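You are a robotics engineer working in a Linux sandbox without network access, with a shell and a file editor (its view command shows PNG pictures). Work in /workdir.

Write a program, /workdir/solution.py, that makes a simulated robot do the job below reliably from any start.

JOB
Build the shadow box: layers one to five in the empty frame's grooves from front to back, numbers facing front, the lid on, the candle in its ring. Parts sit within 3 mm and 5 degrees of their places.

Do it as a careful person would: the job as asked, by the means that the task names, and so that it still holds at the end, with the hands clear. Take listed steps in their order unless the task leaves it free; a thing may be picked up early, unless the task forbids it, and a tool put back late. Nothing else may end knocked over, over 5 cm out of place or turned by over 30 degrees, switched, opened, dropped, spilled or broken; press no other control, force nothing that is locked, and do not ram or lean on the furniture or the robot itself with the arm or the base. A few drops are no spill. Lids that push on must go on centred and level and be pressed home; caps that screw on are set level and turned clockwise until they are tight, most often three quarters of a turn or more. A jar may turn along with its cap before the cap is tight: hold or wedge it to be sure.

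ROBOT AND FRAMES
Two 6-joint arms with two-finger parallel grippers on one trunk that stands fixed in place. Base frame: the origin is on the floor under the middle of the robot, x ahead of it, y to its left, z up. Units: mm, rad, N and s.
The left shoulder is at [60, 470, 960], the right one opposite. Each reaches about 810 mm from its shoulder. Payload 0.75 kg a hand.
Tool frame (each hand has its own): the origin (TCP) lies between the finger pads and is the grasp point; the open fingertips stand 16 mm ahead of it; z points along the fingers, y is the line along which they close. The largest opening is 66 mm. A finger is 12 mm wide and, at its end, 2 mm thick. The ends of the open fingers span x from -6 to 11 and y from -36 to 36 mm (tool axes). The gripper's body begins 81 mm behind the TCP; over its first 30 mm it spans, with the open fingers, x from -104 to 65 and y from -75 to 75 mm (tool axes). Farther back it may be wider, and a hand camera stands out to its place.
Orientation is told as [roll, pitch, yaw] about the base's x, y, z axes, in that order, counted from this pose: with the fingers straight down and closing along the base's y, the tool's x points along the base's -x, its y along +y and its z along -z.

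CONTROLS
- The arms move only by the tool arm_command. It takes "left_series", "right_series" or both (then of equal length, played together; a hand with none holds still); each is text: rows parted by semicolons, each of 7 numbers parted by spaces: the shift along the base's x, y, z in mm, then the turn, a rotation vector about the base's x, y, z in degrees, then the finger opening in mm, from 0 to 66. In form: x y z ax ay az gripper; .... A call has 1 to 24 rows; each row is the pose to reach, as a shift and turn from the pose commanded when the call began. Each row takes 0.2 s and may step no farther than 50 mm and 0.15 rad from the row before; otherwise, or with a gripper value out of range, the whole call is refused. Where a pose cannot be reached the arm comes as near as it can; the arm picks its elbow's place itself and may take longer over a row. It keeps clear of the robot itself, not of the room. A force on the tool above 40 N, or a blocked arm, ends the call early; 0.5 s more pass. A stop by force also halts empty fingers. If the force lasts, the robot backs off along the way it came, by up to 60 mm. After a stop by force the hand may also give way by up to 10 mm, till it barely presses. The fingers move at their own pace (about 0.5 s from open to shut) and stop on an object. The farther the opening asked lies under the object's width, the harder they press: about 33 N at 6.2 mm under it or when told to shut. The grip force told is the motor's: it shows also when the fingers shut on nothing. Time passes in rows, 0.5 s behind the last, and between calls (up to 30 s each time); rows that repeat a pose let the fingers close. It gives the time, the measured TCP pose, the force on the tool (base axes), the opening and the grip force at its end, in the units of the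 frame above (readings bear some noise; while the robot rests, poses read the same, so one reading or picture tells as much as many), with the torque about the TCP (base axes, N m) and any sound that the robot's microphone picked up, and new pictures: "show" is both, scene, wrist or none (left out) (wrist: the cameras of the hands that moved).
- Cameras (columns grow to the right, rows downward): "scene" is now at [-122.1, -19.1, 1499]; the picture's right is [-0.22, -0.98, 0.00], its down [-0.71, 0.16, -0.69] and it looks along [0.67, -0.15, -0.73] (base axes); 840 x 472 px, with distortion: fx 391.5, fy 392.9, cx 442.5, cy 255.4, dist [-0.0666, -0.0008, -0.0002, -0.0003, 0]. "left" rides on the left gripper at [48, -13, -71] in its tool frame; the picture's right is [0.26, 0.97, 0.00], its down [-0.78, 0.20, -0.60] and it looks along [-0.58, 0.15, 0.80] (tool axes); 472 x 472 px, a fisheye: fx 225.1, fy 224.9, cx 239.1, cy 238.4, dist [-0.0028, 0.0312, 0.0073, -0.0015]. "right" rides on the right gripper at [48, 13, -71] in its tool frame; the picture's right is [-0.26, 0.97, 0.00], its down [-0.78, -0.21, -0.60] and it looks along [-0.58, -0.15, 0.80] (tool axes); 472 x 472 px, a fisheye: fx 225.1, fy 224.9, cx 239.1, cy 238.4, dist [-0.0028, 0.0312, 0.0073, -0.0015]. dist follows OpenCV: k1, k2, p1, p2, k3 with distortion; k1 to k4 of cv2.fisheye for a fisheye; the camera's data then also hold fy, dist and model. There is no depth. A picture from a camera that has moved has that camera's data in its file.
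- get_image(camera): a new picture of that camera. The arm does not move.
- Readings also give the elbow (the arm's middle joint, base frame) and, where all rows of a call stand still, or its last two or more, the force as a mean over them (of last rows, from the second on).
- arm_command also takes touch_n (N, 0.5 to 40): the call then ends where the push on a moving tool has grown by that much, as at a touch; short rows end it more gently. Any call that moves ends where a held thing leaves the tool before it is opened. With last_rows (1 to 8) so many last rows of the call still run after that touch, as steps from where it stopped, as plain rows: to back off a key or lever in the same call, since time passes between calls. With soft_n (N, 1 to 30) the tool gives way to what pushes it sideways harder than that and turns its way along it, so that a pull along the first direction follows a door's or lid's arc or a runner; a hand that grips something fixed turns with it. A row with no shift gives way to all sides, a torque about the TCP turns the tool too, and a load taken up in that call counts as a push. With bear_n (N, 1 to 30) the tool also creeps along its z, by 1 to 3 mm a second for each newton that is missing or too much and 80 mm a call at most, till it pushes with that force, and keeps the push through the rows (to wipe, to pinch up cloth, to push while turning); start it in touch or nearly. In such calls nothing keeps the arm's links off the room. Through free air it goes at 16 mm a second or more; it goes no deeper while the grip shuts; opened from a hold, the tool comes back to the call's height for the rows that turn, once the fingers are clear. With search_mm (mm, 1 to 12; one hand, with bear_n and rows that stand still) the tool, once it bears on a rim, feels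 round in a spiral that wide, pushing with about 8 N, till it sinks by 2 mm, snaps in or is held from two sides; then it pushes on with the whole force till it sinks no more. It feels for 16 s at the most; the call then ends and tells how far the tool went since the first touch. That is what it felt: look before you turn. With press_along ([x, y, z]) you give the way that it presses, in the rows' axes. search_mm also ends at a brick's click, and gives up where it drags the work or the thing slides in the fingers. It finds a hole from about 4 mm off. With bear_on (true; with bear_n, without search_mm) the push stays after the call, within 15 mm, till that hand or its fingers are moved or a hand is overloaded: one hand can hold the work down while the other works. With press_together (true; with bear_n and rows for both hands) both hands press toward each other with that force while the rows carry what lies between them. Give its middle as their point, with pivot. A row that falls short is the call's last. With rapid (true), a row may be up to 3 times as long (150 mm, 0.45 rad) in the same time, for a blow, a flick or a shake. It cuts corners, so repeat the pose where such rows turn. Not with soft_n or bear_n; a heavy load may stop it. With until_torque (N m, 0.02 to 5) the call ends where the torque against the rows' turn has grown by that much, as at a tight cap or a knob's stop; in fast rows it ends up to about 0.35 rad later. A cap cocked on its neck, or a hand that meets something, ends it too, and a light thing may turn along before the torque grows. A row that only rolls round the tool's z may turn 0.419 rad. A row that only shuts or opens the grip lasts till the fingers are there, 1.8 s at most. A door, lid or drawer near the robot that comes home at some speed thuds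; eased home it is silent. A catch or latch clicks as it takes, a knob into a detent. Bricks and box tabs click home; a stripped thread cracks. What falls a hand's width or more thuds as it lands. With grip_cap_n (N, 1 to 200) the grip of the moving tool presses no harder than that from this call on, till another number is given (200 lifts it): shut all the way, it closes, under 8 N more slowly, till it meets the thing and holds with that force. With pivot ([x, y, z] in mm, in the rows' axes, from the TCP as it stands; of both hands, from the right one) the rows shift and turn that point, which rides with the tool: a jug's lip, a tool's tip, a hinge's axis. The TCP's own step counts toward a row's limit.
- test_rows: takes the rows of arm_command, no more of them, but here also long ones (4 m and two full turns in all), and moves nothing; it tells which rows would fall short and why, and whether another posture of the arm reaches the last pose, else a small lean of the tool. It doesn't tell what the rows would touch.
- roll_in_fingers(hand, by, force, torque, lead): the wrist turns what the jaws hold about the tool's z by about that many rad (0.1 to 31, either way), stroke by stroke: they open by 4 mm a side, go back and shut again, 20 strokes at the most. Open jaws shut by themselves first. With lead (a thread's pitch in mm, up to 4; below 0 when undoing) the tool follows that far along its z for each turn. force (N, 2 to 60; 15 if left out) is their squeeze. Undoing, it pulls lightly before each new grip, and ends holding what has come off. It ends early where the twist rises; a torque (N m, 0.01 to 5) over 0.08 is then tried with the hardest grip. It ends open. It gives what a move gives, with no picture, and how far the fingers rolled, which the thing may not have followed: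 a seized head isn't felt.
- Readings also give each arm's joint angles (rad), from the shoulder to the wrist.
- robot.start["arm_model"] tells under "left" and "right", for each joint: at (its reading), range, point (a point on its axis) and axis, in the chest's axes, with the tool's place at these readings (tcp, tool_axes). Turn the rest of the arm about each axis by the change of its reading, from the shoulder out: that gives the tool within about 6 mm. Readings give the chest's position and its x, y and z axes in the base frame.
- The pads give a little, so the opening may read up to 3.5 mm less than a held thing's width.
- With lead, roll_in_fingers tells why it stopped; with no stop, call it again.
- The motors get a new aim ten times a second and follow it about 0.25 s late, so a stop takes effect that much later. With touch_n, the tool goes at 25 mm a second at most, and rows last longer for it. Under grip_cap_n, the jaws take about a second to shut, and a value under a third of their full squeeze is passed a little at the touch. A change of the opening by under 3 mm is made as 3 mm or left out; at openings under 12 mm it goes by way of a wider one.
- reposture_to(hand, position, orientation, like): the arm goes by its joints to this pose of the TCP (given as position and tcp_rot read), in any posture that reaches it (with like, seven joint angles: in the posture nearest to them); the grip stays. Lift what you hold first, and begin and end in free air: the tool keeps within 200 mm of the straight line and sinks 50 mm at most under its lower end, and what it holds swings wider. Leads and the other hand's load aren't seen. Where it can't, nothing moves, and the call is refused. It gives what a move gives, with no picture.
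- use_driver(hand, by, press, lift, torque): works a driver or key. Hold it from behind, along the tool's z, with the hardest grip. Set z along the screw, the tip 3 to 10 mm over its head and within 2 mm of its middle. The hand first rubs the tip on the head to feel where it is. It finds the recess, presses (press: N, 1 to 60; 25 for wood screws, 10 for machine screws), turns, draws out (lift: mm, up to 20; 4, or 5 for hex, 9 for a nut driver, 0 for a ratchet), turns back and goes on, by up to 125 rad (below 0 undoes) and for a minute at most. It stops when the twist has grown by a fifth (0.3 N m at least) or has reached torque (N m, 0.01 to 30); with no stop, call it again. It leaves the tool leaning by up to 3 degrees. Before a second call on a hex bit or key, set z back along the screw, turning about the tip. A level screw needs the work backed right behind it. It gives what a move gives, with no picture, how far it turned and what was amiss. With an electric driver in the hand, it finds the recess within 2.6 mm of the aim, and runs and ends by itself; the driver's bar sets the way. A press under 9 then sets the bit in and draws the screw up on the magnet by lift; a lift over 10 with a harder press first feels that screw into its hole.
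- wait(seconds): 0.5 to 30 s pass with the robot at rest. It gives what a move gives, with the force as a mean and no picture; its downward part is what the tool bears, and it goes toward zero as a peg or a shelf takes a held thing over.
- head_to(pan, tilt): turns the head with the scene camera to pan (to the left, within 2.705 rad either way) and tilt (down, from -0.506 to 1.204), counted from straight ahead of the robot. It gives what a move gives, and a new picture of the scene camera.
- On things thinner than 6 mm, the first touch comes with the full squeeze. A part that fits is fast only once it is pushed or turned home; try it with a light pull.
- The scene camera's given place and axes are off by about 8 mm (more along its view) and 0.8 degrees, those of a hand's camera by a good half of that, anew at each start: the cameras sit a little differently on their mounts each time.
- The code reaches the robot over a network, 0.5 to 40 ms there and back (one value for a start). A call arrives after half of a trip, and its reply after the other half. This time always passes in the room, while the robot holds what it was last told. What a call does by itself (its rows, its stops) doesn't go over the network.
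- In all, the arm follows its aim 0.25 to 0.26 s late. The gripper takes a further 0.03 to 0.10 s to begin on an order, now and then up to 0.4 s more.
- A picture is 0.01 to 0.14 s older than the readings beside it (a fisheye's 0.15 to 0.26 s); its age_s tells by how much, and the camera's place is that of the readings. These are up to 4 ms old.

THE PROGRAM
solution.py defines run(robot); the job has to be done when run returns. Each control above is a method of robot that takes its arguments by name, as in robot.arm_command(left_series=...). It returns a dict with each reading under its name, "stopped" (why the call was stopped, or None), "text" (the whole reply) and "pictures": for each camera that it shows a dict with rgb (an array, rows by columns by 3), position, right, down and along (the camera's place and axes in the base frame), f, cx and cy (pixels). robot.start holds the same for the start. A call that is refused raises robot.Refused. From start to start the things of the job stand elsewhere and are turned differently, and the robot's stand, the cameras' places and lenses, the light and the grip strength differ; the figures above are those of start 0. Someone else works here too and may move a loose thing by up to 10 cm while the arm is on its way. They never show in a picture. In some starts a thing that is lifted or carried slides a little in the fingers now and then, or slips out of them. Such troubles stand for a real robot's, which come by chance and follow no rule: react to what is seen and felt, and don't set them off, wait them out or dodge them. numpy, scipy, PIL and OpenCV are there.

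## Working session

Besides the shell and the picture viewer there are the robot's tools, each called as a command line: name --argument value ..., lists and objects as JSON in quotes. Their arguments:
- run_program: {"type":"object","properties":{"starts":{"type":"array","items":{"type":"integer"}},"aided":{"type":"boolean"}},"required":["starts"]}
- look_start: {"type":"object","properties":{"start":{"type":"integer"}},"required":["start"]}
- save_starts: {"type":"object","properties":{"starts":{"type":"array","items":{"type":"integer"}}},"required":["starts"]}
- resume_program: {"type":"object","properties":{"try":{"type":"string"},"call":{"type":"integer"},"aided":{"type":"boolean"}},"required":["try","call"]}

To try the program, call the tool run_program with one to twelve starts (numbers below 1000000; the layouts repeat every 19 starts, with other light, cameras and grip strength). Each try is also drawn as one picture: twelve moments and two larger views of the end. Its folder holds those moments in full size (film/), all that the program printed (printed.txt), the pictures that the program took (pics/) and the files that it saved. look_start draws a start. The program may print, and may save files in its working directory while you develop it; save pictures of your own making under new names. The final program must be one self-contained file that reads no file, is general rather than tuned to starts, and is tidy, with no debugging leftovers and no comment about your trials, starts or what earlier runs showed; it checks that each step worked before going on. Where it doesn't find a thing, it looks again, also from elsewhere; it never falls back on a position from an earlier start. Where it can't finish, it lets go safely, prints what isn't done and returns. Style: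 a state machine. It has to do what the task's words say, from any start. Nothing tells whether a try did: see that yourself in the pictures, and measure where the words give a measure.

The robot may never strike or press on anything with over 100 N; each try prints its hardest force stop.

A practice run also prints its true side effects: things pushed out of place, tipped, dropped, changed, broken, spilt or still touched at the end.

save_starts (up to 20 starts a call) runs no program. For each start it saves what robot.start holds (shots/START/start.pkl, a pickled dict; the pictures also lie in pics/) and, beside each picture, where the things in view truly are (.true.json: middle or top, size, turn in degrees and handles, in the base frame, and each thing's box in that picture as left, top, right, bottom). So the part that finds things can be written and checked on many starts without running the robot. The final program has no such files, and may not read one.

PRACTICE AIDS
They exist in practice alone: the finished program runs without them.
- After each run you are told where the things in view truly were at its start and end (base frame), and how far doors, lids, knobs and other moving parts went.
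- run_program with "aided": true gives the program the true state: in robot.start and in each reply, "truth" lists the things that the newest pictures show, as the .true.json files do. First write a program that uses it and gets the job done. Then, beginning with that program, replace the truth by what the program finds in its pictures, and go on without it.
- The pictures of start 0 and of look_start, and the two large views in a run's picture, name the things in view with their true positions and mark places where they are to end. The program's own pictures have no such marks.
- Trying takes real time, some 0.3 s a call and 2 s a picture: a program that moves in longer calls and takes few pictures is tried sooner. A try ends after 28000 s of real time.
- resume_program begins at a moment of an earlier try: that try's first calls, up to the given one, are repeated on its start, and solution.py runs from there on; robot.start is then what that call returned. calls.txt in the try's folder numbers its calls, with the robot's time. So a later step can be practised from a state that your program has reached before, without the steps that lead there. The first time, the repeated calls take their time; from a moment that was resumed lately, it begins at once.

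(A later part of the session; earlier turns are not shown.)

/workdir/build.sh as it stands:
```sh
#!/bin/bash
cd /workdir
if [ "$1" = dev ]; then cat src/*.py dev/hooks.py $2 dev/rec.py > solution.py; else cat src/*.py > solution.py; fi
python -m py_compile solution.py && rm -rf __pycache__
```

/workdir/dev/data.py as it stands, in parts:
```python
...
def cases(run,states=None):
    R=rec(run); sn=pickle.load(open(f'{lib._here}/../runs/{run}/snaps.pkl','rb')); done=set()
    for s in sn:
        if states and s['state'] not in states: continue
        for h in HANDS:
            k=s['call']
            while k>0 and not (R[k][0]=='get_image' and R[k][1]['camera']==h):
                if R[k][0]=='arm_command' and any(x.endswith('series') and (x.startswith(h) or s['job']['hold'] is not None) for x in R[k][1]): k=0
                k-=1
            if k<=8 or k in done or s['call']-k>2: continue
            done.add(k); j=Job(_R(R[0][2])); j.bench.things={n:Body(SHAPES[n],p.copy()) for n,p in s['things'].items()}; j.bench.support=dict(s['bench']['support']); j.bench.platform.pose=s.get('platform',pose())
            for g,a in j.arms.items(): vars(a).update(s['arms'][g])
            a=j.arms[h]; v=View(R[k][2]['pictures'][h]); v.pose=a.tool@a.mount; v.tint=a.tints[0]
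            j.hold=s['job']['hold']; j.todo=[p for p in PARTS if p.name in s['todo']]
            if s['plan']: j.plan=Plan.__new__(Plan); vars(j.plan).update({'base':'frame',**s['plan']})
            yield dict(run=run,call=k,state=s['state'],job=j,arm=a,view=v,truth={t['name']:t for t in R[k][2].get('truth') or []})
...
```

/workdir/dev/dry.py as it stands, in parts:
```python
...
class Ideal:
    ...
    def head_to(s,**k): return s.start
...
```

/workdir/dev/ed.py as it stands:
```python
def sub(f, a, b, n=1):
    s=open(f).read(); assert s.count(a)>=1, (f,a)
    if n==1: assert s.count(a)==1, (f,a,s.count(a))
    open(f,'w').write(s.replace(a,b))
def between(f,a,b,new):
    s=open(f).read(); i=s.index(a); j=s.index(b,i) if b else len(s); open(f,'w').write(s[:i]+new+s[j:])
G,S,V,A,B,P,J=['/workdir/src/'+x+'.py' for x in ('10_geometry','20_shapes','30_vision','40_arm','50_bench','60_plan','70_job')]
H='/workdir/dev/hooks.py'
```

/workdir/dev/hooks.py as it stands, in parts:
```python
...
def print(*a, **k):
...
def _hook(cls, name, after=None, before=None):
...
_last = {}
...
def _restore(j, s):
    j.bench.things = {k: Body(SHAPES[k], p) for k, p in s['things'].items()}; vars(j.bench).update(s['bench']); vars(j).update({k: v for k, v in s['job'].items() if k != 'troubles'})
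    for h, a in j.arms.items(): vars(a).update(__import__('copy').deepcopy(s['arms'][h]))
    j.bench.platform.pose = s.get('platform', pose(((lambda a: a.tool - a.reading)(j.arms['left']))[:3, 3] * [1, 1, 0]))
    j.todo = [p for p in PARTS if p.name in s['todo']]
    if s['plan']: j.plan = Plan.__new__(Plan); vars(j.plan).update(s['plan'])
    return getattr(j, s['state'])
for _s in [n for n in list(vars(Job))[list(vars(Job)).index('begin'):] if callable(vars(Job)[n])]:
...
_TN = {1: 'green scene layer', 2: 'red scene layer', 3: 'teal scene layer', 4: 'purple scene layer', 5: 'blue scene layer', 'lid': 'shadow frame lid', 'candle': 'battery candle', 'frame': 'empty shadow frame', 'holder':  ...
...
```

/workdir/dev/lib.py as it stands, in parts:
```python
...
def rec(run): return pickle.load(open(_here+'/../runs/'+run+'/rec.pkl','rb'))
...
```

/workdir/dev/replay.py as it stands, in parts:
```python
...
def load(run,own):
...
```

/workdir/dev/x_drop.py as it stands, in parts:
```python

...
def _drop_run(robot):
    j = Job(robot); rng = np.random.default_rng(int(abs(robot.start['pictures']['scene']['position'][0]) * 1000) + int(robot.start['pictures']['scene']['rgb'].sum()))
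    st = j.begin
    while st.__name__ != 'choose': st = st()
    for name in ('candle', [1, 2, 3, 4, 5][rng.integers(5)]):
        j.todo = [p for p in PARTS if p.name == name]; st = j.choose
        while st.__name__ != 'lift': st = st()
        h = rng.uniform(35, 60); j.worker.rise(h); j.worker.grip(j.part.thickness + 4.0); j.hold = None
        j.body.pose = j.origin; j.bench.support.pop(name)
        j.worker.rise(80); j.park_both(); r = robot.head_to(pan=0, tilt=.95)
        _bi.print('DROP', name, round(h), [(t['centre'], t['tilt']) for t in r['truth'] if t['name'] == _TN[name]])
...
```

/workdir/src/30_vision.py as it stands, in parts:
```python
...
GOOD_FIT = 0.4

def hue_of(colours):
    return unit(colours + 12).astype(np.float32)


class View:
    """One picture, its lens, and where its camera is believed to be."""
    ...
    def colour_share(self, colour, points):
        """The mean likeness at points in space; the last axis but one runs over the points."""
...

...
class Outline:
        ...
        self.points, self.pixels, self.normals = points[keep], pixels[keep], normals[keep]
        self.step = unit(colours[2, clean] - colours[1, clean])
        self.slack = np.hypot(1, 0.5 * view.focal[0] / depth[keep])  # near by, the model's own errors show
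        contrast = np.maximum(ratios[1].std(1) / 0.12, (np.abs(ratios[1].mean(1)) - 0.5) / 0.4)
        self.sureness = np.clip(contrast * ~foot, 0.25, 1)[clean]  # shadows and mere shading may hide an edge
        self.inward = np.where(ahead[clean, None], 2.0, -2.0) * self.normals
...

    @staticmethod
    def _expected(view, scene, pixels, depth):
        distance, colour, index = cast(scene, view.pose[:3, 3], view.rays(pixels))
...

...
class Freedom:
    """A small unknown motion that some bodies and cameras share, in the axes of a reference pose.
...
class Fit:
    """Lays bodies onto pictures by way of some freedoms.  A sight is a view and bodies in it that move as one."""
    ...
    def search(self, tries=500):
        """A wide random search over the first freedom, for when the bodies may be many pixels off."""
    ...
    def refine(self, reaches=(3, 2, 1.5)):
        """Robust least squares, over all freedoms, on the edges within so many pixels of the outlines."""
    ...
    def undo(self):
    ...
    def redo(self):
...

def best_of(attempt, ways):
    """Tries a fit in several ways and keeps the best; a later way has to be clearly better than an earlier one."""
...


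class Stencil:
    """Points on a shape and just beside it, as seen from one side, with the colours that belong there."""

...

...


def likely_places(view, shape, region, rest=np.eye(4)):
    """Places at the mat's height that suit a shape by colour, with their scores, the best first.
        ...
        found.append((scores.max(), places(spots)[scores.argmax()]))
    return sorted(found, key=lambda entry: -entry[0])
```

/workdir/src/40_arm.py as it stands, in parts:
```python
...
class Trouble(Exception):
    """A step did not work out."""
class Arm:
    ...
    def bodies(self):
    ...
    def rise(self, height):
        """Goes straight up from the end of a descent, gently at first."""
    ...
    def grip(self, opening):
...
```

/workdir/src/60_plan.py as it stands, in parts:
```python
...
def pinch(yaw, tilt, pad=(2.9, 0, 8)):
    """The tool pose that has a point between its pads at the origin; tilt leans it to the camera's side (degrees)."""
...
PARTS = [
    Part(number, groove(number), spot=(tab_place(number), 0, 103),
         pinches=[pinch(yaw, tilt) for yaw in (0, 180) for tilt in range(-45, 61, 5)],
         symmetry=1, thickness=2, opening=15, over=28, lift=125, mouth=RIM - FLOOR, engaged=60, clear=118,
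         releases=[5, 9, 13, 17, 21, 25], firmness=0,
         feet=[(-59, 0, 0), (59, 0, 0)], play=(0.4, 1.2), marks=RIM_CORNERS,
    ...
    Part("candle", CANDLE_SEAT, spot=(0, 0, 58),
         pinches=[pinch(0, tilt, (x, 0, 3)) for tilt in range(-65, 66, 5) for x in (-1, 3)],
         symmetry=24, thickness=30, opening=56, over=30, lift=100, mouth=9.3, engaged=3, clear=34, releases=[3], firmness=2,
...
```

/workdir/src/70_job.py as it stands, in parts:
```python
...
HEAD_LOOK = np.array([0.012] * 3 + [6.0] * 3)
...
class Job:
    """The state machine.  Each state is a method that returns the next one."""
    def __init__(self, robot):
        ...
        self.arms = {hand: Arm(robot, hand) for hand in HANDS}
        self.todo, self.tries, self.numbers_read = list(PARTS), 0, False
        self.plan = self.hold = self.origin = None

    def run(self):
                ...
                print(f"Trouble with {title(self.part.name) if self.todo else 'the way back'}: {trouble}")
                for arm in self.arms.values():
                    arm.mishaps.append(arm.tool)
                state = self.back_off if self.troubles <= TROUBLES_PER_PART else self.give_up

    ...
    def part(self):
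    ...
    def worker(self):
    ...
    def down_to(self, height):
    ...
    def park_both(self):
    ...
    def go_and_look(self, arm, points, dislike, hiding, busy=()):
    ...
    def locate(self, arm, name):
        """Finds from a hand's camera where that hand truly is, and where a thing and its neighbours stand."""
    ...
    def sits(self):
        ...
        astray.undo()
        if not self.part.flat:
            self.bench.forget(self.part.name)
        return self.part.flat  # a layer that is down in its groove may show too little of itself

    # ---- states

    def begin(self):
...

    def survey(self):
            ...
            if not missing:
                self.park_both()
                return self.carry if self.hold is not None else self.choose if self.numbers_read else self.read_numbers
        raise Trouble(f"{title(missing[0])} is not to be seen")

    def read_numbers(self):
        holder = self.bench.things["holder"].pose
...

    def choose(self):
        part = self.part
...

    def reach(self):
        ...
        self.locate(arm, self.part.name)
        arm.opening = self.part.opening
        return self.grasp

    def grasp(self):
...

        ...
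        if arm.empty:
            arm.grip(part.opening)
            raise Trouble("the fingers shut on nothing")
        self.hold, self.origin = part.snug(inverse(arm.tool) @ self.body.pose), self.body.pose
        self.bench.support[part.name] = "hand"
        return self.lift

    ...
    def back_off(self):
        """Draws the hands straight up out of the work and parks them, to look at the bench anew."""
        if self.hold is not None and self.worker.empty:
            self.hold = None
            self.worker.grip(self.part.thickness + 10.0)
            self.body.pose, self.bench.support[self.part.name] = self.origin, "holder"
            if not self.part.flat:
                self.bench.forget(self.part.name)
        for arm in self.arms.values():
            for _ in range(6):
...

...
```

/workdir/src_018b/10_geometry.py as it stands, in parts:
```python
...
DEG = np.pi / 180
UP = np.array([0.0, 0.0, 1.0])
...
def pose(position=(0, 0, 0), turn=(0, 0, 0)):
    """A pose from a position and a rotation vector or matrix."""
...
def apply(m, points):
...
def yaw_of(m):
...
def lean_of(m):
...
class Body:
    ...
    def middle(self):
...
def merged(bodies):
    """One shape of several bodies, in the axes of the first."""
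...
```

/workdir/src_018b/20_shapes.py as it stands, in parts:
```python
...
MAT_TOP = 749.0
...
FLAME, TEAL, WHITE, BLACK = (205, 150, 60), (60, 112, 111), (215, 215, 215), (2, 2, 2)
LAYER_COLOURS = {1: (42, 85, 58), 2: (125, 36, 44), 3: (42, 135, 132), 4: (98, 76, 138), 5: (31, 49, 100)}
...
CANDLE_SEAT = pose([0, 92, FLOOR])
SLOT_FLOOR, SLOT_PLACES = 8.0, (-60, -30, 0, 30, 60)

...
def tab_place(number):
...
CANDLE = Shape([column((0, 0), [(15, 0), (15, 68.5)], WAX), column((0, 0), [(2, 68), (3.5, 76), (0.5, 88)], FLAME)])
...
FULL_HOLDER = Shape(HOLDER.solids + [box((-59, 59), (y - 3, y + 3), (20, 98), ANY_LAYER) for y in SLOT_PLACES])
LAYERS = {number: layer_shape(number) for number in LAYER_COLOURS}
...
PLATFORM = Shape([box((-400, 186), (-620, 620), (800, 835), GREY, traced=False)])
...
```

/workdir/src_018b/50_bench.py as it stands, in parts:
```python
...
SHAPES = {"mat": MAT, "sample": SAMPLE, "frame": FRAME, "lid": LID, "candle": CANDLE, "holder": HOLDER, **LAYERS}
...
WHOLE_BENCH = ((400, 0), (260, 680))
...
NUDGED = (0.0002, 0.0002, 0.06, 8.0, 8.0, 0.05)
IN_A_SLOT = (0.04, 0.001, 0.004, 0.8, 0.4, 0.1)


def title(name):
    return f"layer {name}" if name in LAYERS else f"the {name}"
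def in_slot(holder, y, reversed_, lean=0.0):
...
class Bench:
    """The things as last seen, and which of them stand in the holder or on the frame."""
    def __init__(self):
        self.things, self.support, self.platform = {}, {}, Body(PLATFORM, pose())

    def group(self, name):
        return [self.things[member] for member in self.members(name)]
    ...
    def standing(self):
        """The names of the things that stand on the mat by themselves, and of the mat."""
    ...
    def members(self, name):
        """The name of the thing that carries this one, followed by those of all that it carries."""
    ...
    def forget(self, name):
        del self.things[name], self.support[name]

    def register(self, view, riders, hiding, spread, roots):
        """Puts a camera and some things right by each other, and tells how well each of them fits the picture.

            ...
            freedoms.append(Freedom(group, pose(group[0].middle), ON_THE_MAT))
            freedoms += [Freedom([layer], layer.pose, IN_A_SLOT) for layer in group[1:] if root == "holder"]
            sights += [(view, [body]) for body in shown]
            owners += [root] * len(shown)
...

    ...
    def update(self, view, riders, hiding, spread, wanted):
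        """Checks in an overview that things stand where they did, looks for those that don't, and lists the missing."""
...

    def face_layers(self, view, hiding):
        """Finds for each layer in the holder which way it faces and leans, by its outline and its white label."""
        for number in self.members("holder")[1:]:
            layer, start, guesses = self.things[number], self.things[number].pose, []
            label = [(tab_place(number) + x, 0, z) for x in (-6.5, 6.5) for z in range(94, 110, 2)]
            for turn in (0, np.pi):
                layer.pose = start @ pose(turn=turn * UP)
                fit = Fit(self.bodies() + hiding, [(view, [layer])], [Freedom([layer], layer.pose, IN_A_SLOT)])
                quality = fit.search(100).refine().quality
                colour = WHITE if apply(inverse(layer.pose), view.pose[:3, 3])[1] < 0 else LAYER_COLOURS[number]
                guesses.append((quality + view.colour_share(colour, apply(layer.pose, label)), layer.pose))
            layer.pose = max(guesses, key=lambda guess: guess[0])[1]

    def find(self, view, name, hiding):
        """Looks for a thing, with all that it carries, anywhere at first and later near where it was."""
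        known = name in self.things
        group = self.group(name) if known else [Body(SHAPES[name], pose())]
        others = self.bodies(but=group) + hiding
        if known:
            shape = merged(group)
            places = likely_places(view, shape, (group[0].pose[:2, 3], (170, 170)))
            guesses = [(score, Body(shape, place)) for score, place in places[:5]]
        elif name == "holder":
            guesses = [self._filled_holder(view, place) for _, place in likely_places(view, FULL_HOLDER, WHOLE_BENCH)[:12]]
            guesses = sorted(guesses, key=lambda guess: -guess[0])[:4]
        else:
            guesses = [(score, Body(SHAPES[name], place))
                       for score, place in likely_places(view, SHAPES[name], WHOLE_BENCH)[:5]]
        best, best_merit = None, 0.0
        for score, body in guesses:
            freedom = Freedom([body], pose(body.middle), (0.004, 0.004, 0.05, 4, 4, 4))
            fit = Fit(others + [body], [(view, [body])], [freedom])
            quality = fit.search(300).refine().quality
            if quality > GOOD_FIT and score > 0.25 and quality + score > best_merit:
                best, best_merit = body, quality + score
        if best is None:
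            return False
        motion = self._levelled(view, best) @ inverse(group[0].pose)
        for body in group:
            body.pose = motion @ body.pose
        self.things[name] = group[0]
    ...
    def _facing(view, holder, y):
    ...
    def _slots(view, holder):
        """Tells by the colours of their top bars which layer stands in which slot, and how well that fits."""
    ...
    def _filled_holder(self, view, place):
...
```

run_program --starts '[100,101,102,103,104,105,106,107]' --aided true

```text
start 100: the program ran to its end; ended at 112 s after 39 calls; force stops 0; side effects: none; picture: runs/021_start100/film.png
truly, at the start (base frame, mm): empty shadow frame middle [342.0, 28.0, 802.0], turned 164.0 degrees; green scene layer middle [351.0, 215.0, 813.0], turned -90.0 degrees; red scene layer middle [411.0, 215.0, 813.0], turned -90.0 degrees; teal scene layer middle [291.0, 215.0, 813.0], turned -90.0 degrees; purple scene layer middle [381.0, 215.0, 813.0], turned -90.0 degrees; blue scene layer middle [315.0, 215.0, 813.0], turned -90.0 degrees; shadow frame lid middle [308.0, -147.0, 775.0], turned -90.0 degrees; battery candle middle [421.0, -131.0, 793.0], turned 1.0 degrees; teal project mat middle [348.0, -10.0, 744.0], turned -90.0 degrees; glued sample scene middle [388.0, -322.0, 825.0], turned -90.0 degrees; rubber stamp middle [540.0, -190.0, 753.0], turned -84.0 degrees; card blank middle [570.0, 50.0, 741.0], turned -86.0 degrees; rubber stamp middle [600.0, -120.0, 753.0], turned -90.0 degrees; slotted layer holder middle [348.0, 215.0, 760.0], turned -90.0 degrees; card scrap middle [530.0, 250.0, 741.0], turned -170.0 degrees; envelope middle [560.0, -340.0, 741.0], turned -88.0 degrees
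truly, at the end (base frame, mm): empty shadow frame middle [342.0, 28.0, 802.0], turned 164.0 degrees; green scene layer middle [351.0, 215.0, 813.0], turned -90.0 degrees; red scene layer middle [411.0, 215.0, 813.0], turned -90.0 degrees; teal scene layer middle [291.0, 215.0, 813.0], turned -90.0 degrees; purple scene layer middle [381.0, 216.0, 813.0], turned -90.0 degrees; blue scene layer middle [315.0, 215.0, 813.0], turned -90.0 degrees; shadow frame lid middle [308.0, -147.0, 775.0], turned -90.0 degrees; battery candle middle [421.0, -131.0, 793.0], turned -7.0 degrees; glued sample scene middle [388.0, -322.0, 825.0], turned -90.0 degrees; slotted layer holder middle [348.0, 215.0, 760.0], turned -90.0 degrees; card blank middle [560.0, 410.0, 741.0], turned -91.0 degrees; card blank middle [560.0, 570.0, 741.0], turned -88.0 degrees; powdered card middle [570.0, -520.0, 741.0], turned -92.0 degrees
DROP candle 47 [([421.0, -131.0, 793.0], 0)]
DROP 4 38 [([381.0, 216.0, 813.0], 4)]
END 40 calls

start 101: the program ran to its end; ended at 132 s after 47 calls; force stops 0; side effects: none; picture: runs/021_start101/film.png
truly, at the start (base frame, mm): empty shadow frame middle [336.0, -134.0, 802.0], turned -89.0 degrees; green scene layer middle [344.0, 51.0, 813.0], turned -89.0 degrees; red scene layer middle [404.0, 52.0, 813.0], turned -89.0 degrees; teal scene layer middle [283.0, 50.0, 813.0], turned -89.0 degrees; purple scene layer middle [373.0, 52.0, 813.0], turned -89.0 degrees; blue scene layer middle [308.0, 51.0, 813.0], turned -89.0 degrees; shadow frame lid middle [307.0, -311.0, 775.0], turned -89.0 degrees; battery candle middle [406.0, -293.0, 793.0], turned -179.0 degrees; slotted layer holder middle [341.0, 51.0, 760.0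], turned -89.0 degrees; glued sample scene middle [390.0, -485.0, 825.0], turned -89.0 degrees; teal project mat middle [344.0, -174.0, 744.0], turned -89.0 degrees; rubber stamp middle [540.0, -340.0, 753.0], turned -84.0 degrees; card scrap middle [530.0, 100.0, 741.0], turned -170.0 degrees; rubber stamp middle [600.0, -270.0, 753.0], turned -90.0 degrees; card blank middle [570.0, -100.0, 741.0], turned -86.0 degrees; envelope middle [560.0, -490.0, 741.0], turned -88.0 degrees
truly, at the end (base frame, mm): empty shadow frame middle [336.0, -134.0, 802.0], turned -89.0 degrees; green scene layer middle [344.0, 51.0, 813.0], turned -89.0 degrees; red scene layer middle [404.0, 52.0, 813.0], turned -89.0 degrees; teal scene layer middle [284.0, 50.0, 813.0], turned -89.0 degrees; purple scene layer middle [374.0, 52.0, 813.0], turned -89.0 degrees; blue scene layer middle [303.0, 17.0, 824.0], turned -90.0 degrees; shadow frame lid middle [307.0, -311.0, 775.0], turned -89.0 degrees; battery candle middle [406.0, -293.0, 793.0], turned -179.0 degrees; glued sample scene middle [390.0, -485.0, 825.0], turned -89.0 degrees; card blank middle [560.0, 420.0, 741.0], turned -88.0 degrees; envelope middle [560.0, -490.0, 741.0], turned -88.0 degrees; card scrap middle [570.0, 590.0, 741.0], turned -80.0 degrees; rubber stamp middle [540.0, -340.0, 753.0], turned -84.0 degrees
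DROP candle 51 [([406.0, -293.0, 793.0], 0)]
DROP 5 58 [([303.0, 17.0, 824.0], 11)]
END 48 calls

start 102: the program ran to its end; ended at 121 s after 42 calls; force stops 0; side effects: none; picture: runs/021_start102/film.png
truly, at the start (base frame, mm): empty shadow frame middle [388.0, -111.0, 802.0], turned -90.0 degrees; green scene layer middle [398.0, 74.0, 813.0], turned -90.0 degrees; red scene layer middle [458.0, 75.0, 813.0], turned -90.0 degrees; teal scene layer middle [338.0, 74.0, 813.0], turned -90.0 degrees; purple scene layer middle [428.0, 75.0, 813.0], turned -90.0 degrees; blue scene layer middle [363.0, 74.0, 813.0], turned -90.0 degrees; shadow frame lid middle [356.0, -288.0, 775.0], turned -90.0 degrees; battery candle middle [456.0, -270.0, 793.0], turned -180.0 degrees; slotted layer holder middle [395.0, 74.0, 760.0], turned -90.0 degrees; teal project mat middle [396.0, -151.0, 744.0], turned -90.0 degrees; card scrap middle [580.0, 100.0, 741.0], turned -170.0 degrees; glued sample scene middle [437.0, -462.0, 825.0], turned -90.0 degrees; card blank middle [620.0, -100.0, 741.0], turned -86.0 degrees; card blank middle [610.0, 260.0, 741.0], turned -91.0 degrees; ink cube middle [690.0, 120.0, 755.0], turned -100.0 degrees
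truly, at the end (base frame, mm): empty shadow frame middle [388.0, -111.0, 802.0], turned -90.0 degrees; green scene layer middle [398.0, 74.0, 813.0], turned -90.0 degrees; red scene layer middle [458.0, 74.0, 813.0], turned -90.0 degrees; teal scene layer middle [338.0, 74.0, 813.0], turned -90.0 degrees; purple scene layer middle [428.0, 74.0, 813.0], turned -90.0 degrees; blue scene layer middle [362.0, 73.0, 813.0], turned -90.0 degrees; shadow frame lid middle [356.0, -288.0, 775.0], turned -90.0 degrees; battery candle middle [455.0, -270.0, 793.0], turned 180.0 degrees; glued sample scene middle [437.0, -462.0, 825.0], turned -90.0 degrees
truly, parts that move: dies drawer slides from 0 (shut) to 304 (open) mm: 0 at the start, 0 to 0 on the way, 0 at the end
DROP candle 54 [([455.0, -270.0, 793.0], 0)]
DROP 5 44 [([362.0, 73.0, 813.0], 4)]
END 43 calls

start 103: the program ran to its end; ended at 124 s after 46 calls; force stops 0; side effects: none; picture: runs/021_start103/film.png
truly, at the start (base frame, mm): empty shadow frame middle [293.0, 65.0, 802.0], turned -89.0 degrees; green scene layer middle [302.0, 250.0, 813.0], turned -89.0 degrees; red scene layer middle [362.0, 251.0, 813.0], turned -89.0 degrees; teal scene layer middle [241.0, 250.0, 813.0], turned -89.0 degrees; purple scene layer middle [331.0, 251.0, 813.0], turned -89.0 degrees; blue scene layer middle [266.0, 250.0, 813.0], turned -89.0 degrees; shadow frame lid middle [262.0, -112.0, 775.0], turned -89.0 degrees; battery candle middle [362.0, -94.0, 793.0], turned -179.0 degrees; teal project mat middle [301.0, 25.0, 744.0], turned -89.0 degrees; slotted layer holder middle [299.0, 250.0, 760.0], turned -89.0 degrees; glued sample scene middle [344.0, -286.0, 825.0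], turned -89.0 degrees; card scrap middle [480.0, 250.0, 741.0], turned -170.0 degrees; rubber stamp middle [490.0, -190.0, 753.0], turned -84.0 degrees; card blank middle [520.0, 50.0, 741.0], turned -86.0 degrees; rubber stamp middle [550.0, -120.0, 753.0], turned -90.0 degrees; card blank middle [510.0, 410.0, 741.0], turned -91.0 degrees
truly, at the end (base frame, mm): empty shadow frame middle [293.0, 65.0, 802.0], turned -89.0 degrees; green scene layer middle [302.0, 250.0, 813.0], turned -89.0 degrees; red scene layer middle [363.0, 252.0, 813.0], turned -89.0 degrees; teal scene layer middle [242.0, 250.0, 813.0], turned -89.0 degrees; purple scene layer middle [332.0, 251.0, 813.0], turned -89.0 degrees; blue scene layer middle [266.0, 250.0, 813.0], turned -89.0 degrees; shadow frame lid middle [262.0, -112.0, 775.0], turned -89.0 degrees; battery candle middle [378.0, -37.0, 764.0], turned 163.0 degrees; glued sample scene middle [344.0, -286.0, 825.0], turned -89.0 degrees; slotted layer holder middle [299.0, 250.0, 760.0], turned -89.0 degrees; powdered card middle [520.0, -520.0, 741.0], turned -92.0 degrees; card blank middle [510.0, 570.0, 741.0], turned -88.0 degrees; card blank middle [510.0, 410.0, 741.0], turned -91.0 degrees; envelope middle [510.0, -340.0, 741.0], turned -88.0 degrees; card base middle [520.0, -690.0, 741.0], turned -87.0 degrees
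DROP candle 41 [([378.0, -37.0, 764.0], 90)]
DROP 2 54 [([363.0, 252.0, 813.0], 5)]
END 47 calls

start 104: the program ran to its end; ended at 102 s after 37 calls; force stops 0; side effects: none; picture: runs/021_start104/film.png
truly, at the start (base frame, mm): empty shadow frame middle [292.0, 136.0, 802.0], turned -90.0 degrees; green scene layer middle [301.0, 322.0, 813.0], turned -90.0 degrees; red scene layer middle [361.0, 322.0, 813.0], turned -90.0 degrees; teal scene layer middle [241.0, 321.0, 813.0], turned -90.0 degrees; purple scene layer middle [331.0, 322.0, 813.0], turned -90.0 degrees; blue scene layer middle [265.0, 321.0, 813.0], turned -90.0 degrees; shadow frame lid middle [261.0, -41.0, 775.0], turned -90.0 degrees; battery candle middle [361.0, -23.0, 793.0], turned -180.0 degrees; teal project mat middle [300.0, 97.0, 744.0], turned -90.0 degrees; glued sample scene middle [343.0, -215.0, 825.0], turned -90.0 degrees; slotted layer holder middle [298.0, 322.0, 760.0], turned -90.0 degrees; card blank middle [510.0, 460.0, 741.0], turned -91.0 degrees; card scrap middle [480.0, 300.0, 741.0], turned -170.0 degrees; card blank middle [520.0, 100.0, 741.0], turned -86.0 degrees; rubber stamp middle [490.0, -140.0, 753.0], turned -84.0 degrees; rubber stamp middle [550.0, -70.0, 753.0], turned -90.0 degrees
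truly, at the end (base frame, mm): empty shadow frame middle [292.0, 136.0, 802.0], turned -90.0 degrees; green scene layer middle [302.0, 321.0, 813.0], turned -90.0 degrees; red scene layer middle [361.0, 322.0, 813.0], turned -90.0 degrees; teal scene layer middle [241.0, 321.0, 813.0], turned -90.0 degrees; purple scene layer middle [331.0, 322.0, 813.0], turned -90.0 degrees; blue scene layer middle [266.0, 321.0, 813.0], turned -90.0 degrees; shadow frame lid middle [261.0, -41.0, 775.0], turned -90.0 degrees; battery candle middle [359.0, -22.0, 793.0], turned -180.0 degrees; slotted layer holder middle [298.0, 322.0, 760.0], turned -90.0 degrees; glued sample scene middle [343.0, -215.0, 825.0], turned -90.0 degrees; card blank middle [510.0, 460.0, 741.0], turned -91.0 degrees; powdered card middle [520.0, -470.0, 741.0], turned -92.0 degrees; card blank middle [510.0, 620.0, 741.0], turned -88.0 degrees; card scrap middle [480.0, 300.0, 741.0], turned -170.0 degrees; card base middle [520.0, -640.0, 741.0], turned -87.0 degrees; envelope middle [510.0, -290.0, 741.0], turned -88.0 degrees
DROP candle 50 [([359.0, -22.0, 793.0], 0)]
DROP 1 56 [([302.0, 321.0, 813.0], 5)]
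END 38 calls

start 105: the program ran to its end; ended at 119 s after 40 calls; force stops 0; side effects: none; picture: runs/021_start105/film.png
truly, at the start (base frame, mm): empty shadow frame middle [341.0, -56.0, 802.0], turned -89.0 degrees; green scene layer middle [349.0, 129.0, 813.0], turned -89.0 degrees; red scene layer middle [409.0, 130.0, 813.0], turned -89.0 degrees; teal scene layer middle [289.0, 128.0, 813.0], turned -89.0 degrees; purple scene layer middle [379.0, 129.0, 813.0], turned -89.0 degrees; blue scene layer middle [314.0, 128.0, 813.0], turned -89.0 degrees; shadow frame lid middle [311.0, -234.0, 775.0], turned -89.0 degrees; battery candle middle [411.0, -215.0, 793.0], turned -179.0 degrees; teal project mat middle [349.0, -96.0, 744.0], turned -89.0 degrees; slotted layer holder middle [346.0, 129.0, 760.0], turned -89.0 degrees; glued sample scene middle [394.0, -408.0, 825.0], turned -89.0 degrees; rubber stamp middle [540.0, -290.0, 753.0], turned -84.0 degrees; card blank middle [570.0, -50.0, 741.0], turned -86.0 degrees; rubber stamp middle [600.0, -220.0, 753.0], turned -90.0 degrees; card scrap middle [530.0, 150.0, 741.0], turned -170.0 degrees
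truly, at the end (base frame, mm): empty shadow frame middle [341.0, -56.0, 802.0], turned -89.0 degrees; green scene layer middle [349.0, 129.0, 813.0], turned -89.0 degrees; red scene layer middle [410.0, 130.0, 813.0], turned -89.0 degrees; teal scene layer middle [289.0, 128.0, 813.0], turned -89.0 degrees; purple scene layer middle [397.0, 130.0, 819.0], turned -89.0 degrees; blue scene layer middle [313.0, 128.0, 813.0], turned -89.0 degrees; shadow frame lid middle [311.0, -234.0, 775.0], turned -89.0 degrees; battery candle middle [459.0, -248.0, 764.0], turned -122.0 degrees; glued sample scene middle [394.0, -408.0, 825.0], turned -89.0 degrees; envelope middle [560.0, -440.0, 741.0], turned -88.0 degrees; card blank middle [560.0, 470.0, 741.0], turned -88.0 degrees
DROP candle 51 [([459.0, -248.0, 764.0], 90)]
DROP 4 47 [([397.0, 130.0, 819.0], 23)]
END 41 calls

start 106: the program ran to its end; ended at 122 s after 40 calls; force stops 0; side effects: none; picture: runs/021_start106/film.png
truly, at the start (base frame, mm): empty shadow frame middle [294.0, -28.0, 802.0], turned -91.0 degrees; green scene layer middle [307.0, 157.0, 813.0], turned -91.0 degrees; red scene layer middle [367.0, 156.0, 813.0], turned -91.0 degrees; teal scene layer middle [247.0, 158.0, 813.0], turned -91.0 degrees; purple scene layer middle [337.0, 157.0, 813.0], turned -91.0 degrees; blue scene layer middle [271.0, 157.0, 813.0], turned -91.0 degrees; shadow frame lid middle [260.0, -205.0, 775.0], turned -91.0 degrees; battery candle middle [360.0, -189.0, 793.0], turned 179.0 degrees; slotted layer holder middle [304.0, 157.0, 760.0], turned -91.0 degrees; teal project mat middle [302.0, -68.0, 744.0], turned -91.0 degrees; card scrap middle [480.0, 200.0, 741.0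], turned -170.0 degrees; rubber stamp middle [490.0, -240.0, 753.0], turned -84.0 degrees; ink cube middle [590.0, 220.0, 755.0], turned -100.0 degrees; rubber stamp middle [550.0, -170.0, 753.0], turned -90.0 degrees; glued sample scene middle [339.0, -380.0, 825.0], turned -91.0 degrees; card blank middle [520.0, 0.0, 741.0], turned -86.0 degrees
truly, at the end (base frame, mm): empty shadow frame middle [294.0, -28.0, 802.0], turned -91.0 degrees; green scene layer middle [307.0, 157.0, 813.0], turned -91.0 degrees; red scene layer middle [367.0, 156.0, 813.0], turned -91.0 degrees; teal scene layer middle [248.0, 158.0, 813.0], turned -91.0 degrees; purple scene layer middle [337.0, 157.0, 813.0], turned -91.0 degrees; blue scene layer middle [271.0, 157.0, 813.0], turned -91.0 degrees; shadow frame lid middle [260.0, -205.0, 775.0], turned -91.0 degrees; battery candle middle [359.0, -191.0, 793.0], turned 179.0 degrees; glued sample scene middle [339.0, -380.0, 825.0], turned -91.0 degrees; card blank middle [510.0, 520.0, 741.0], turned -88.0 degrees; powdered card middle [520.0, -570.0, 741.0], turned -92.0 degrees; envelope middle [510.0, -390.0, 741.0], turned -88.0 degrees; card blank middle [510.0, 360.0, 741.0], turned -91.0 degrees; card scrap middle [520.0, 690.0, 741.0], turned -80.0 degrees; rubber stamp middle [490.0, -240.0, 753.0], turned -84.0 degrees; slotted layer holder middle [304.0, 157.0, 760.0], turned -91.0 degrees
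DROP candle 38 [([359.0, -191.0, 793.0], 0)]
DROP 3 46 [([248.0, 158.0, 813.0], 4)]
END 41 calls

start 107: the program ran to its end; ended at 119 s after 40 calls; force stops 0; side effects: none; picture: runs/021_start107/film.png
truly, at the start (base frame, mm): empty shadow frame middle [290.0, -35.0, 802.0], turned -89.0 degrees; green scene layer middle [298.0, 150.0, 813.0], turned -89.0 degrees; red scene layer middle [358.0, 151.0, 813.0], turned -89.0 degrees; teal scene layer middle [238.0, 149.0, 813.0], turned -89.0 degrees; purple scene layer middle [328.0, 150.0, 813.0], turned -89.0 degrees; blue scene layer middle [262.0, 149.0, 813.0], turned -89.0 degrees; shadow frame lid middle [260.0, -213.0, 775.0], turned -89.0 degrees; battery candle middle [360.0, -194.0, 793.0], turned -179.0 degrees; slotted layer holder middle [295.0, 150.0, 760.0], turned -89.0 degrees; card scrap middle [480.0, 200.0, 741.0], turned -170.0 degrees; teal project mat middle [298.0, -75.0, 744.0], turned -89.0 degrees; ink cube middle [590.0, 220.0, 755.0], turned -100.0 degrees; glued sample scene middle [344.0, -386.0, 825.0], turned -89.0 degrees; rubber stamp middle [490.0, -240.0, 753.0], turned -84.0 degrees; card blank middle [510.0, 360.0, 741.0], turned -91.0 degrees; rubber stamp middle [550.0, -170.0, 753.0], turned -90.0 degrees
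truly, at the end (base frame, mm): empty shadow frame middle [290.0, -35.0, 802.0], turned -89.0 degrees; green scene layer middle [316.0, 152.0, 819.0], turned -89.0 degrees; red scene layer middle [358.0, 151.0, 813.0], turned -89.0 degrees; teal scene layer middle [238.0, 149.0, 813.0], turned -89.0 degrees; purple scene layer middle [329.0, 150.0, 813.0], turned -89.0 degrees; blue scene layer middle [262.0, 149.0, 813.0], turned -89.0 degrees; shadow frame lid middle [260.0, -213.0, 775.0], turned -89.0 degrees; battery candle middle [372.0, -282.0, 764.0], turned -40.0 degrees; glued sample scene middle [344.0, -386.0, 825.0], turned -89.0 degrees; card blank middle [510.0, 520.0, 741.0], turned -88.0 degrees; powdered card middle [520.0, -570.0, 741.0], turned -92.0 degrees; card blank middle [510.0, 360.0, 741.0], turned -91.0 degrees; envelope middle [510.0, -390.0, 741.0], turned -88.0 degrees; card scrap middle [520.0, 690.0, 741.0], turned -80.0 degrees; slotted layer holder middle [295.0, 150.0, 760.0], turned -89.0 degrees
DROP candle 58 [([372.0, -282.0, 764.0], 90)]
DROP 1 48 [([316.0, 152.0, 819.0], 23)]
END 41 calls
```

```bash
cd /workdir/dev && cp -r ../src ../src_021 && python - <<'E'
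from ed import *
between(B,"    def face_layers(","    @staticmethod\n    def _facing",'''    def face_layers(self, view, hiding):
        """Finds for each layer in the holder which way it faces and leans, by its outline and its white label."""
        for number in self.members("holder")[1:]:
            layer, start, guesses = self.things[number], self.things[number].pose, []
            label = [(tab_place(number) + x, 0, z) for x in (-6.5, 6.5) for z in range(94, 110, 2)]
            for turn in (0, np.pi):
                layer.pose = start @ pose(turn=turn * UP)
                fit = Fit(self.bodies() + hiding, [(view, [layer])], [Freedom([layer], layer.pose, IN_A_SLOT)])
                quality = fit.search(100).refine().quality
                colour = WHITE if apply(inverse(layer.pose), view.pose[:3, 3])[1] < 0 else LAYER_COLOURS[number]
                guesses.append((quality + view.colour_share(colour, apply(layer.pose, label)), layer.pose))
            layer.pose = max(guesses, key=lambda guess: guess[0])[1]

    def find_layer(self, view, number, hiding):
        """Looks for a layer that may have left its slot, in that slot and leaning on top of the holder."""
        layer, holder = self.things[number], self.things["holder"].pose
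        last = inverse(holder) @ layer.pose
        y = min(SLOT_PLACES, key=lambda place: abs(place - last[1, 3]))

        def attempt(way):
            height, x, lean = way
            layer.pose = holder @ pose([x, 0, height]) @ in_slot(pose(), y, last[0, 0] < 0, lean * DEG)
            fit = Fit(self.bodies() + hiding, [(view, [layer])],
                      [Freedom([layer], layer.pose, 3 * np.array(ASKEW) if height else IN_A_SLOT)])
            return fit.search(200).refine()

        ways = [(0, 0, 0)] + [(SLOT_DEPTH, x, lean) for x in (-25, 0, 25) for lean in (-23, -11, 11, 23)]
        if best_of(attempt, ways, 0.1).quality < 0.6:
            layer.pose = holder @ last
            return False
        self.support[number] = "holder"
        return True

    def find(self, view, name, hiding):
        """Looks for a thing, with all that it carries, anywhere at first and later near where it was."""
        known = name in self.things
        group = self.group(name) if known else [Body(SHAPES[name], pose())]
        if name == "holder" and not known:
            places = likely_places(view, FULL_HOLDER, WHOLE_BENCH)[:12]
            guesses = sorted((self._filled_holder(view, place) for _, place in places), key=lambda guess: -guess[0])[:4]
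        else:
            shape, region = merged(group), (group[0].pose[:2, 3], (170, 170)) if known else WHOLE_BENCH
            guesses = [(score, Body(shape, place)) for rest in [pose()] + [ON_ITS_SIDE] * (name == "candle")
                       for score, place in likely_places(view, shape, region, rest)[:5]]
        best, best_merit = None, 0.0
        for score, body in guesses:
            start, freedom = body.pose, Freedom([body], pose(body.middle), (0.004, 0.004, 0.05, 4, 4, 4))
            quality = Fit(self.bodies(but=group) + hiding + [body], [(view, [body])], [freedom]).search(300).refine().quality
            merit = quality + score + 0.1 * start[2, 2]
            if quality > GOOD_FIT and score > 0.25 and merit > best_merit:
                best, best_merit = self._levelled(view, body, start), merit
        if best is None:
            return False
        motion = best @ inverse(group[0].pose)
        for body in group:
            body.pose = motion @ body.pose
        self.things[name] = group[0]
        if name == "holder" and not known:
            for number, y in self._slots(view, body_pose_placeholder)[1].items():
                self.things[number] = Body(LAYERS[number], self._facing(view, best, y))
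                self.support[number] = "holder"
        return True

    @staticmethod
    def _levelled(view, body, start):
        """The pose that rests on the mat as start does and looks most like the body's pose from this camera."""
        sight = body.middle - view.pose[:3, 3]
        place = body.pose[:3, 3] + sight * (start[2, 3] - body.pose[2, 3]) / sight[2]
        return pose(place, (pose(turn=yaw_of(body.pose @ inverse(start)) * UP) @ start)[:3, :3])

''')
sub(B,"body_pose_placeholder","best")
sub(B,"""IN_A_SLOT = (0.04, 0.001, 0.004, 0.8, 0.4, 0.1)
""","""IN_A_SLOT = (0.04, 0.001, 0.004, 0.8, 0.4, 0.1)
ASKEW = (0.03, 0.002, 0.015, 3.0, 1.5, 0.3)
ON_ITS_SIDE = pose([0, 40, 15], [np.pi / 2, 0, 0])
""")
sub(B,"""            freedoms += [Freedom([layer], layer.pose, IN_A_SLOT) for layer in group[1:] if root == "holder"]
""","""            freedoms += [Freedom([layer], layer.pose, ASKEW if layer.pose[2, 3] > MAT_TOP + 14 else IN_A_SLOT)
                         for layer in group[1:] if root == "holder"]
""")
sub(S,"SLOT_FLOOR, SLOT_PLACES = 8.0, (-60, -30, 0, 30, 60)","SLOT_FLOOR, SLOT_DEPTH, SLOT_PLACES = 8.0, 13.0, (-60, -30, 0, 30, 60)")
between(V,"def best_of(","class Stencil",'''def best_of(attempt, ways, lead=0.02):
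    """Tries a fit in several ways and keeps the best; the first way is given a lead."""
    fits = [attempt(way).undo() for way in ways]
    return max(fits, key=lambda fit: fit.quality + lead * (fit is fits[0])).redo()


''')
sub(P,"pinches=[pinch(0, tilt, (x, 0, 3)) for tilt in range(-65, 66, 5) for x in (-1, 3)],","pinches=[pinch(0, tilt, (x, 0, 3 if abs(tilt) < 40 else 8)) for tilt in range(-65, 66, 5) for x in (-1, 3)],")
sub(J,"""                return self.carry if self.hold is not None else self.choose if self.numbers_read else self.read_numbers
""","""                return self.carry if self.hold is not None else self.choose if self.inspected else self.inspect_holder
""")
sub(J,"self.todo, self.tries, self.numbers_read = list(PARTS), 0, False","self.todo, self.tries, self.inspected = list(PARTS), 0, False")
between(J,"    def read_numbers(self):","    def choose(self):",'''    def inspect_holder(self):
        bench, holder = self.bench, self.bench.things["holder"].pose
        arm = self.arms["left" if holder[1, 3] > 0 else "right"]
        points = apply(holder, [(x, y, 109) for x in (-44, 44) for y in SLOT_PLACES])
        self.go_and_look(arm, points, lambda away: 4 * (away @ holder[:3, 0]) ** 2 + (away[:, 0] > 0), [])
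        view = self.locate(arm, "holder")
        if bench.support[self.part.name] != "unknown":
            bench.face_layers(view, arm.bodies())
        elif not bench.find_layer(view, self.part.name, arm.bodies()):
            raise Trouble("it does not stand in the holder")
        self.inspected = True
        return self.choose

''')
sub(J,"""        arm.opening = self.part.opening
        return self.grasp""","""        arm.opening = self.part.opening + 35 * self.part.flat * max(0.0, lean_of(self.body.pose) - 0.1)
        return self.grasp""")
sub(J,"""            arm.grip(part.opening)
            raise Trouble("the fingers shut on nothing")
""","""            arm.grip(part.opening)
            self.lose_sight()
            raise Trouble("the fingers shut on nothing")
""")
between(J,"        if self.hold is not None and self.worker.empty:","        for arm in self.arms.values():\n            for _ in range(6):",'''        if self.hold is not None and self.worker.empty:
            if self.down_to(self.part.mouth - 5):
                return self.release
            self.worker.grip(self.part.thickness + 10.0)
            self.hold, self.body.pose = None, self.origin
            self.lose_sight()
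''')
sub(J,"""        if not self.part.flat:
            self.bench.forget(self.part.name)
        return self.part.flat""","""        if not self.part.flat:
            self.lose_sight()
        return self.part.flat""")
sub(J,"""    # ---- states
""",'''    def lose_sight(self):
        """Notes that the part has to be looked for anew."""
        if self.part.flat:
            self.bench.support[self.part.name], self.inspected = "unknown", False
        else:
            self.bench.forget(self.part.name)

    # ---- states
''')
sub(B,"        del self.things[name], self.support[name]","        del self.things[name]\n        self.support.pop(name, None)")
sub(H,"vars(j).update({k: v for k, v in s['job'].items() if k != 'troubles'})","vars(j).update({k.replace('numbers_read', 'inspected'): v for k, v in s['job'].items() if k != 'troubles'})")
sub(H,"return getattr(j, s['state'])","return getattr(j, s['state'].replace('read_numbers', 'inspect_holder'))")
s=open(H).read(); s+="_hook(Bench, 'find_layer', lambda b, r, v, n, h: print('   find_layer', n, r, b.things[n].middle, 'lean %.0f' % (lean_of(b.things[n].pose) / DEG), '%.2f' % _last['fit'].quality))\n"; open(H,'w').write(s)
E
cat > t42.py <<'E'
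"""candle upright vs lying from the head"""
from lib import *
import lib,sys
np.set_printoptions(suppress=True,precision=2)
for run in sys.argv[1:]:
    R=rec(run); sn=pickle.load(open(f'../runs/{run}/snaps.pkl','rb'))
    k=[i for i,(n,_,r) in enumerate(R) if n=='head_to'][-1 if run.startswith('021') else 0]
    s=[x for x in sn if x['things']][0]; b=Bench(); b.things={n:Body(SHAPES[n],p.copy()) for n,p in s['things'].items() if n!='candle'}; b.support=dict(s['bench']['support'])
    v=View(R[k][2]['pictures']['scene']); b.register(v,[],[],HEAD_LOOK,b.standing()); out=[]
    for rest in (pose(),ON_ITS_SIDE):
        res=[]
        for score,place in likely_places(v,CANDLE,WHOLE_BENCH,rest)[:5]:
            body=Body(CANDLE,place); q=Fit(b.bodies()+[body],[(v,[body])],[Freedom([body],pose(body.middle),(0.004,0.004,0.05,4,4,4))]).search(300).refine().quality
            res.append((q+score,q,score))
        out.append(np.array(max(res)))
    ok=b.find(v,'candle',[]); t=[t for t in R[k][2].get('truth') or [] if 'candle' in t['name']]
    print(run,*out,ok,ok and (b.things['candle'].middle.round(),b.things['candle'].pose[:3,2].round(2)),t and (t[0]['centre'],t[0]['tilt']),flush=True)
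E
export OMP_NUM_THREADS=1; (python t42.py 021_start10{0,1,2,3,4,5,6,7} 019_start{22,24} & python t42.py 019_start{25,26,28,35,37,38,51,53} 020_start{110,111} > /tmp/o2; wait); cat /tmp/o2
```

```text
021_start100 [1.74 0.99 0.75] [1.52 0.78 0.74] True (array([ 412., -117.,  793.]), array([0., 0., 1.])) ([421.0, -131.0, 793.0], 0)
021_start101 [1.77 0.99 0.78] [1.56 0.76 0.79] True (array([ 395., -293.,  793.]), array([0., 0., 1.])) ([406.0, -293.0, 793.0], 0)
021_start102 [1.76 0.99 0.77] [1.76 0.94 0.81] True (array([ 466., -279.,  793.]), array([0., 0., 1.])) ([455.0, -270.0, 793.0], 0)
021_start103 [0.54 0.04 0.51] [1.57 0.82 0.75] True (array([386., -39., 764.]), array([0.28, 0.96, 0.  ])) ([378.0, -37.0, 764.0], 90)
021_start104 [1.78 0.99 0.79] [1.35 0.63 0.72] True (array([355., -23., 793.]), array([0., 0., 1.])) ([359.0, -22.0, 793.0], 0)
021_start105 [1.2  0.55 0.65] [1.53 0.79 0.74] True (array([ 462., -254.,  764.]), array([ 0.83, -0.55,  0.  ])) ([459.0, -248.0, 764.0], 90)
021_start106 [1.79 0.99 0.8 ] [1.44 0.67 0.78] True (array([ 346., -184.,  793.]), array([0., 0., 1.])) ([359.0, -191.0, 793.0], 0)
021_start107 [0.52 0.02 0.5 ] [1.67 0.86 0.8 ] True (array([ 371., -259.,  764.]), array([-0.63, -0.78,  0.  ])) ([372.0, -282.0, 764.0], 90)
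019_start22 [1.81 1.   0.81] [1.55 0.75 0.81] True (array([ 385., -285.,  793.]), array([0., 0., 1.])) []
019_start24 [1.75 1.   0.75] [1.5  0.74 0.76] True (array([ 429., -111.,  793.]), array([0., 0., 1.])) []
019_start25 [1.77 0.99 0.78] [1.55 0.73 0.82] True (array([ 408., -296.,  793.]), array([0., 0., 1.])) []
019_start26 [1.75 0.99 0.76] [1.79 0.97 0.82] True (array([ 461., -269.,  793.]), array([0., 0., 1.])) []
019_start28 [1.81 0.99 0.82] [1.44 0.7  0.74] True (array([368., -22., 793.]), array([0., 0., 1.])) []
019_start35 [1.77 0.99 0.77] [1.54 0.76 0.78] True (array([ 421., -127.,  793.]), array([0., 0., 1.])) []
019_start37 [1.81 1.   0.81] [1.46 0.7  0.76] True (array([ 381., -213.,  793.]), array([0., 0., 1.])) []
019_start38 [1.72 1.   0.72] [1.69 0.94 0.75] True (array([ 531., -284.,  793.]), array([0., 0., 1.])) []
019_start51 [1.74 0.99 0.75] [1.77 0.97 0.8 ] True (array([ 476., -251.,  793.]), array([0., 0., 1.])) []
019_start53 [1.81 0.99 0.82] [1.54 0.74 0.8 ] True (array([ 403., -172.,  793.]), array([0., 0., 1.])) []
020_start110 [1.79 1.   0.79] [1.58 0.79 0.79] True (array([ 399., -187.,  793.]), array([0., 0., 1.])) []
020_start111 [1.76 0.98 0.78] [1.52 0.74 0.79] True (array([ 413., -134.,  793.]), array([0., 0., 1.])) []
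```

```bash
cd /workdir/dev && python - <<'E'
from ed import *
between(B,"    def find(self, view, name, hiding):","    @staticmethod\n    def _levelled",'''    def find(self, view, name, hiding):
        """Looks for a thing, with all that it carries, anywhere at first and later near where it was."""
        known = name in self.things
        group = self.group(name) if known else [Body(SHAPES[name], pose())]
        if name == "holder" and not known:
            places = likely_places(view, FULL_HOLDER, WHOLE_BENCH)[:12]
            guesses = sorted((self._filled_holder(view, place) for _, place in places), key=best_first)[:4]
        else:
            shape, region = merged(group), (group[0].pose[:2, 3], (170, 170)) if known else WHOLE_BENCH
            rests = [pose()] + [ON_ITS_SIDE] * (name == "candle" and self.upset)
            guesses = [(score, Body(shape, place))
                       for rest in rests for score, place in likely_places(view, shape, region, rest)[:5]]
        place = self._pick(view, guesses, self.bodies(but=group) + hiding)
        if place is None:
            return False
        motion = place @ inverse(group[0].pose)
        for body in group:
            body.pose = motion @ body.pose
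        self.things[name] = group[0]
        if name == "holder" and not known:
            for number, y in self._slots(view, place)[1].items():
                self.things[number] = Body(LAYERS[number], self._facing(view, place, y))
                self.support[number] = "holder"
        return True

    def _pick(self, view, guesses, others):
        """The pose of the guess that fits best, or None if none fits or standing cannot be told from lying."""
        found = []
        for score, body in guesses:
            start, freedom = body.pose, Freedom([body], pose(body.middle), (0.004, 0.004, 0.05, 4, 4, 4))
            quality = Fit(others + [body], [(view, [body])], [freedom]).search(300).refine().quality
            if quality > GOOD_FIT and score > 0.25:
                found.append((quality + score, self._levelled(view, body, start)))
        found.sort(key=best_first)
        stands = {place[2, 2] > 0.5 for merit, place in found if merit > found[0][0] - 0.12}
        return found[0][1] if len(stands) == 1 else None

''')
sub(B,"""        self.things, self.support, self.platform = {}, {}, Body(PLATFORM, pose())
""","""        self.things, self.support, self.platform = {}, {}, Body(PLATFORM, pose())
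        self.upset = False  # whether the candle may have fallen over
""")
sub(V,"""def hue_of(colours):""",'''def best_first(entry):
    """The key that sorts (score, ...) entries."""
    return -entry[0]


def hue_of(colours):''')
sub(V,"    return sorted(found, key=lambda entry: -entry[0])","    return sorted(found, key=best_first)")
sub(B,"layer.pose = max(guesses, key=lambda guess: guess[0])[1]","layer.pose = min(guesses, key=best_first)[1]")
sub(J,"""        self.park_both()
        return self.begin
""","""        self.park_both()
        self.bench.upset = True
        return self.begin
""")
E
cat > x_cont.py <<'E'

# ---- experiment: go on after the drop test, with the dropped layer and the candle
def _cont_run(robot):
    j = Job(robot); rng = np.random.default_rng(int(abs(robot.start['pictures']['scene']['position'][0]) * 1000) + int(robot.start['pictures']['scene']['rgb'].sum()))
    st = j.begin
    while st.__name__ != 'choose': st = st()
    names = ('candle', [1, 2, 3, 4, 5][rng.integers(5)])
    for name in names:
        j.todo = [p for p in PARTS if p.name == name]; st = j.choose
        while st.__name__ != 'lift': st = st()
        h = rng.uniform(35, 60); j.worker.rise(h); j.worker.grip(j.part.thickness + 4.0); j.hold = None
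        j.body.pose = j.origin; j.bench.support.pop(name)
        j.worker.rise(80); j.park_both(); r = robot.head_to(pan=0, tilt=.95)
        _bi.print('DROP', name, round(h), [(t['centre'], t['tilt']) for t in r['truth'] if t['name'] == _TN[name]])
        j.lose_sight()
    j.bench.upset = True
    j.todo = [p for p in PARTS if p.name in names]; j.run()
run = _cont_run
E
cd ..; ./build.sh dev dev/x_cont.py
```

```text
(no output)
```

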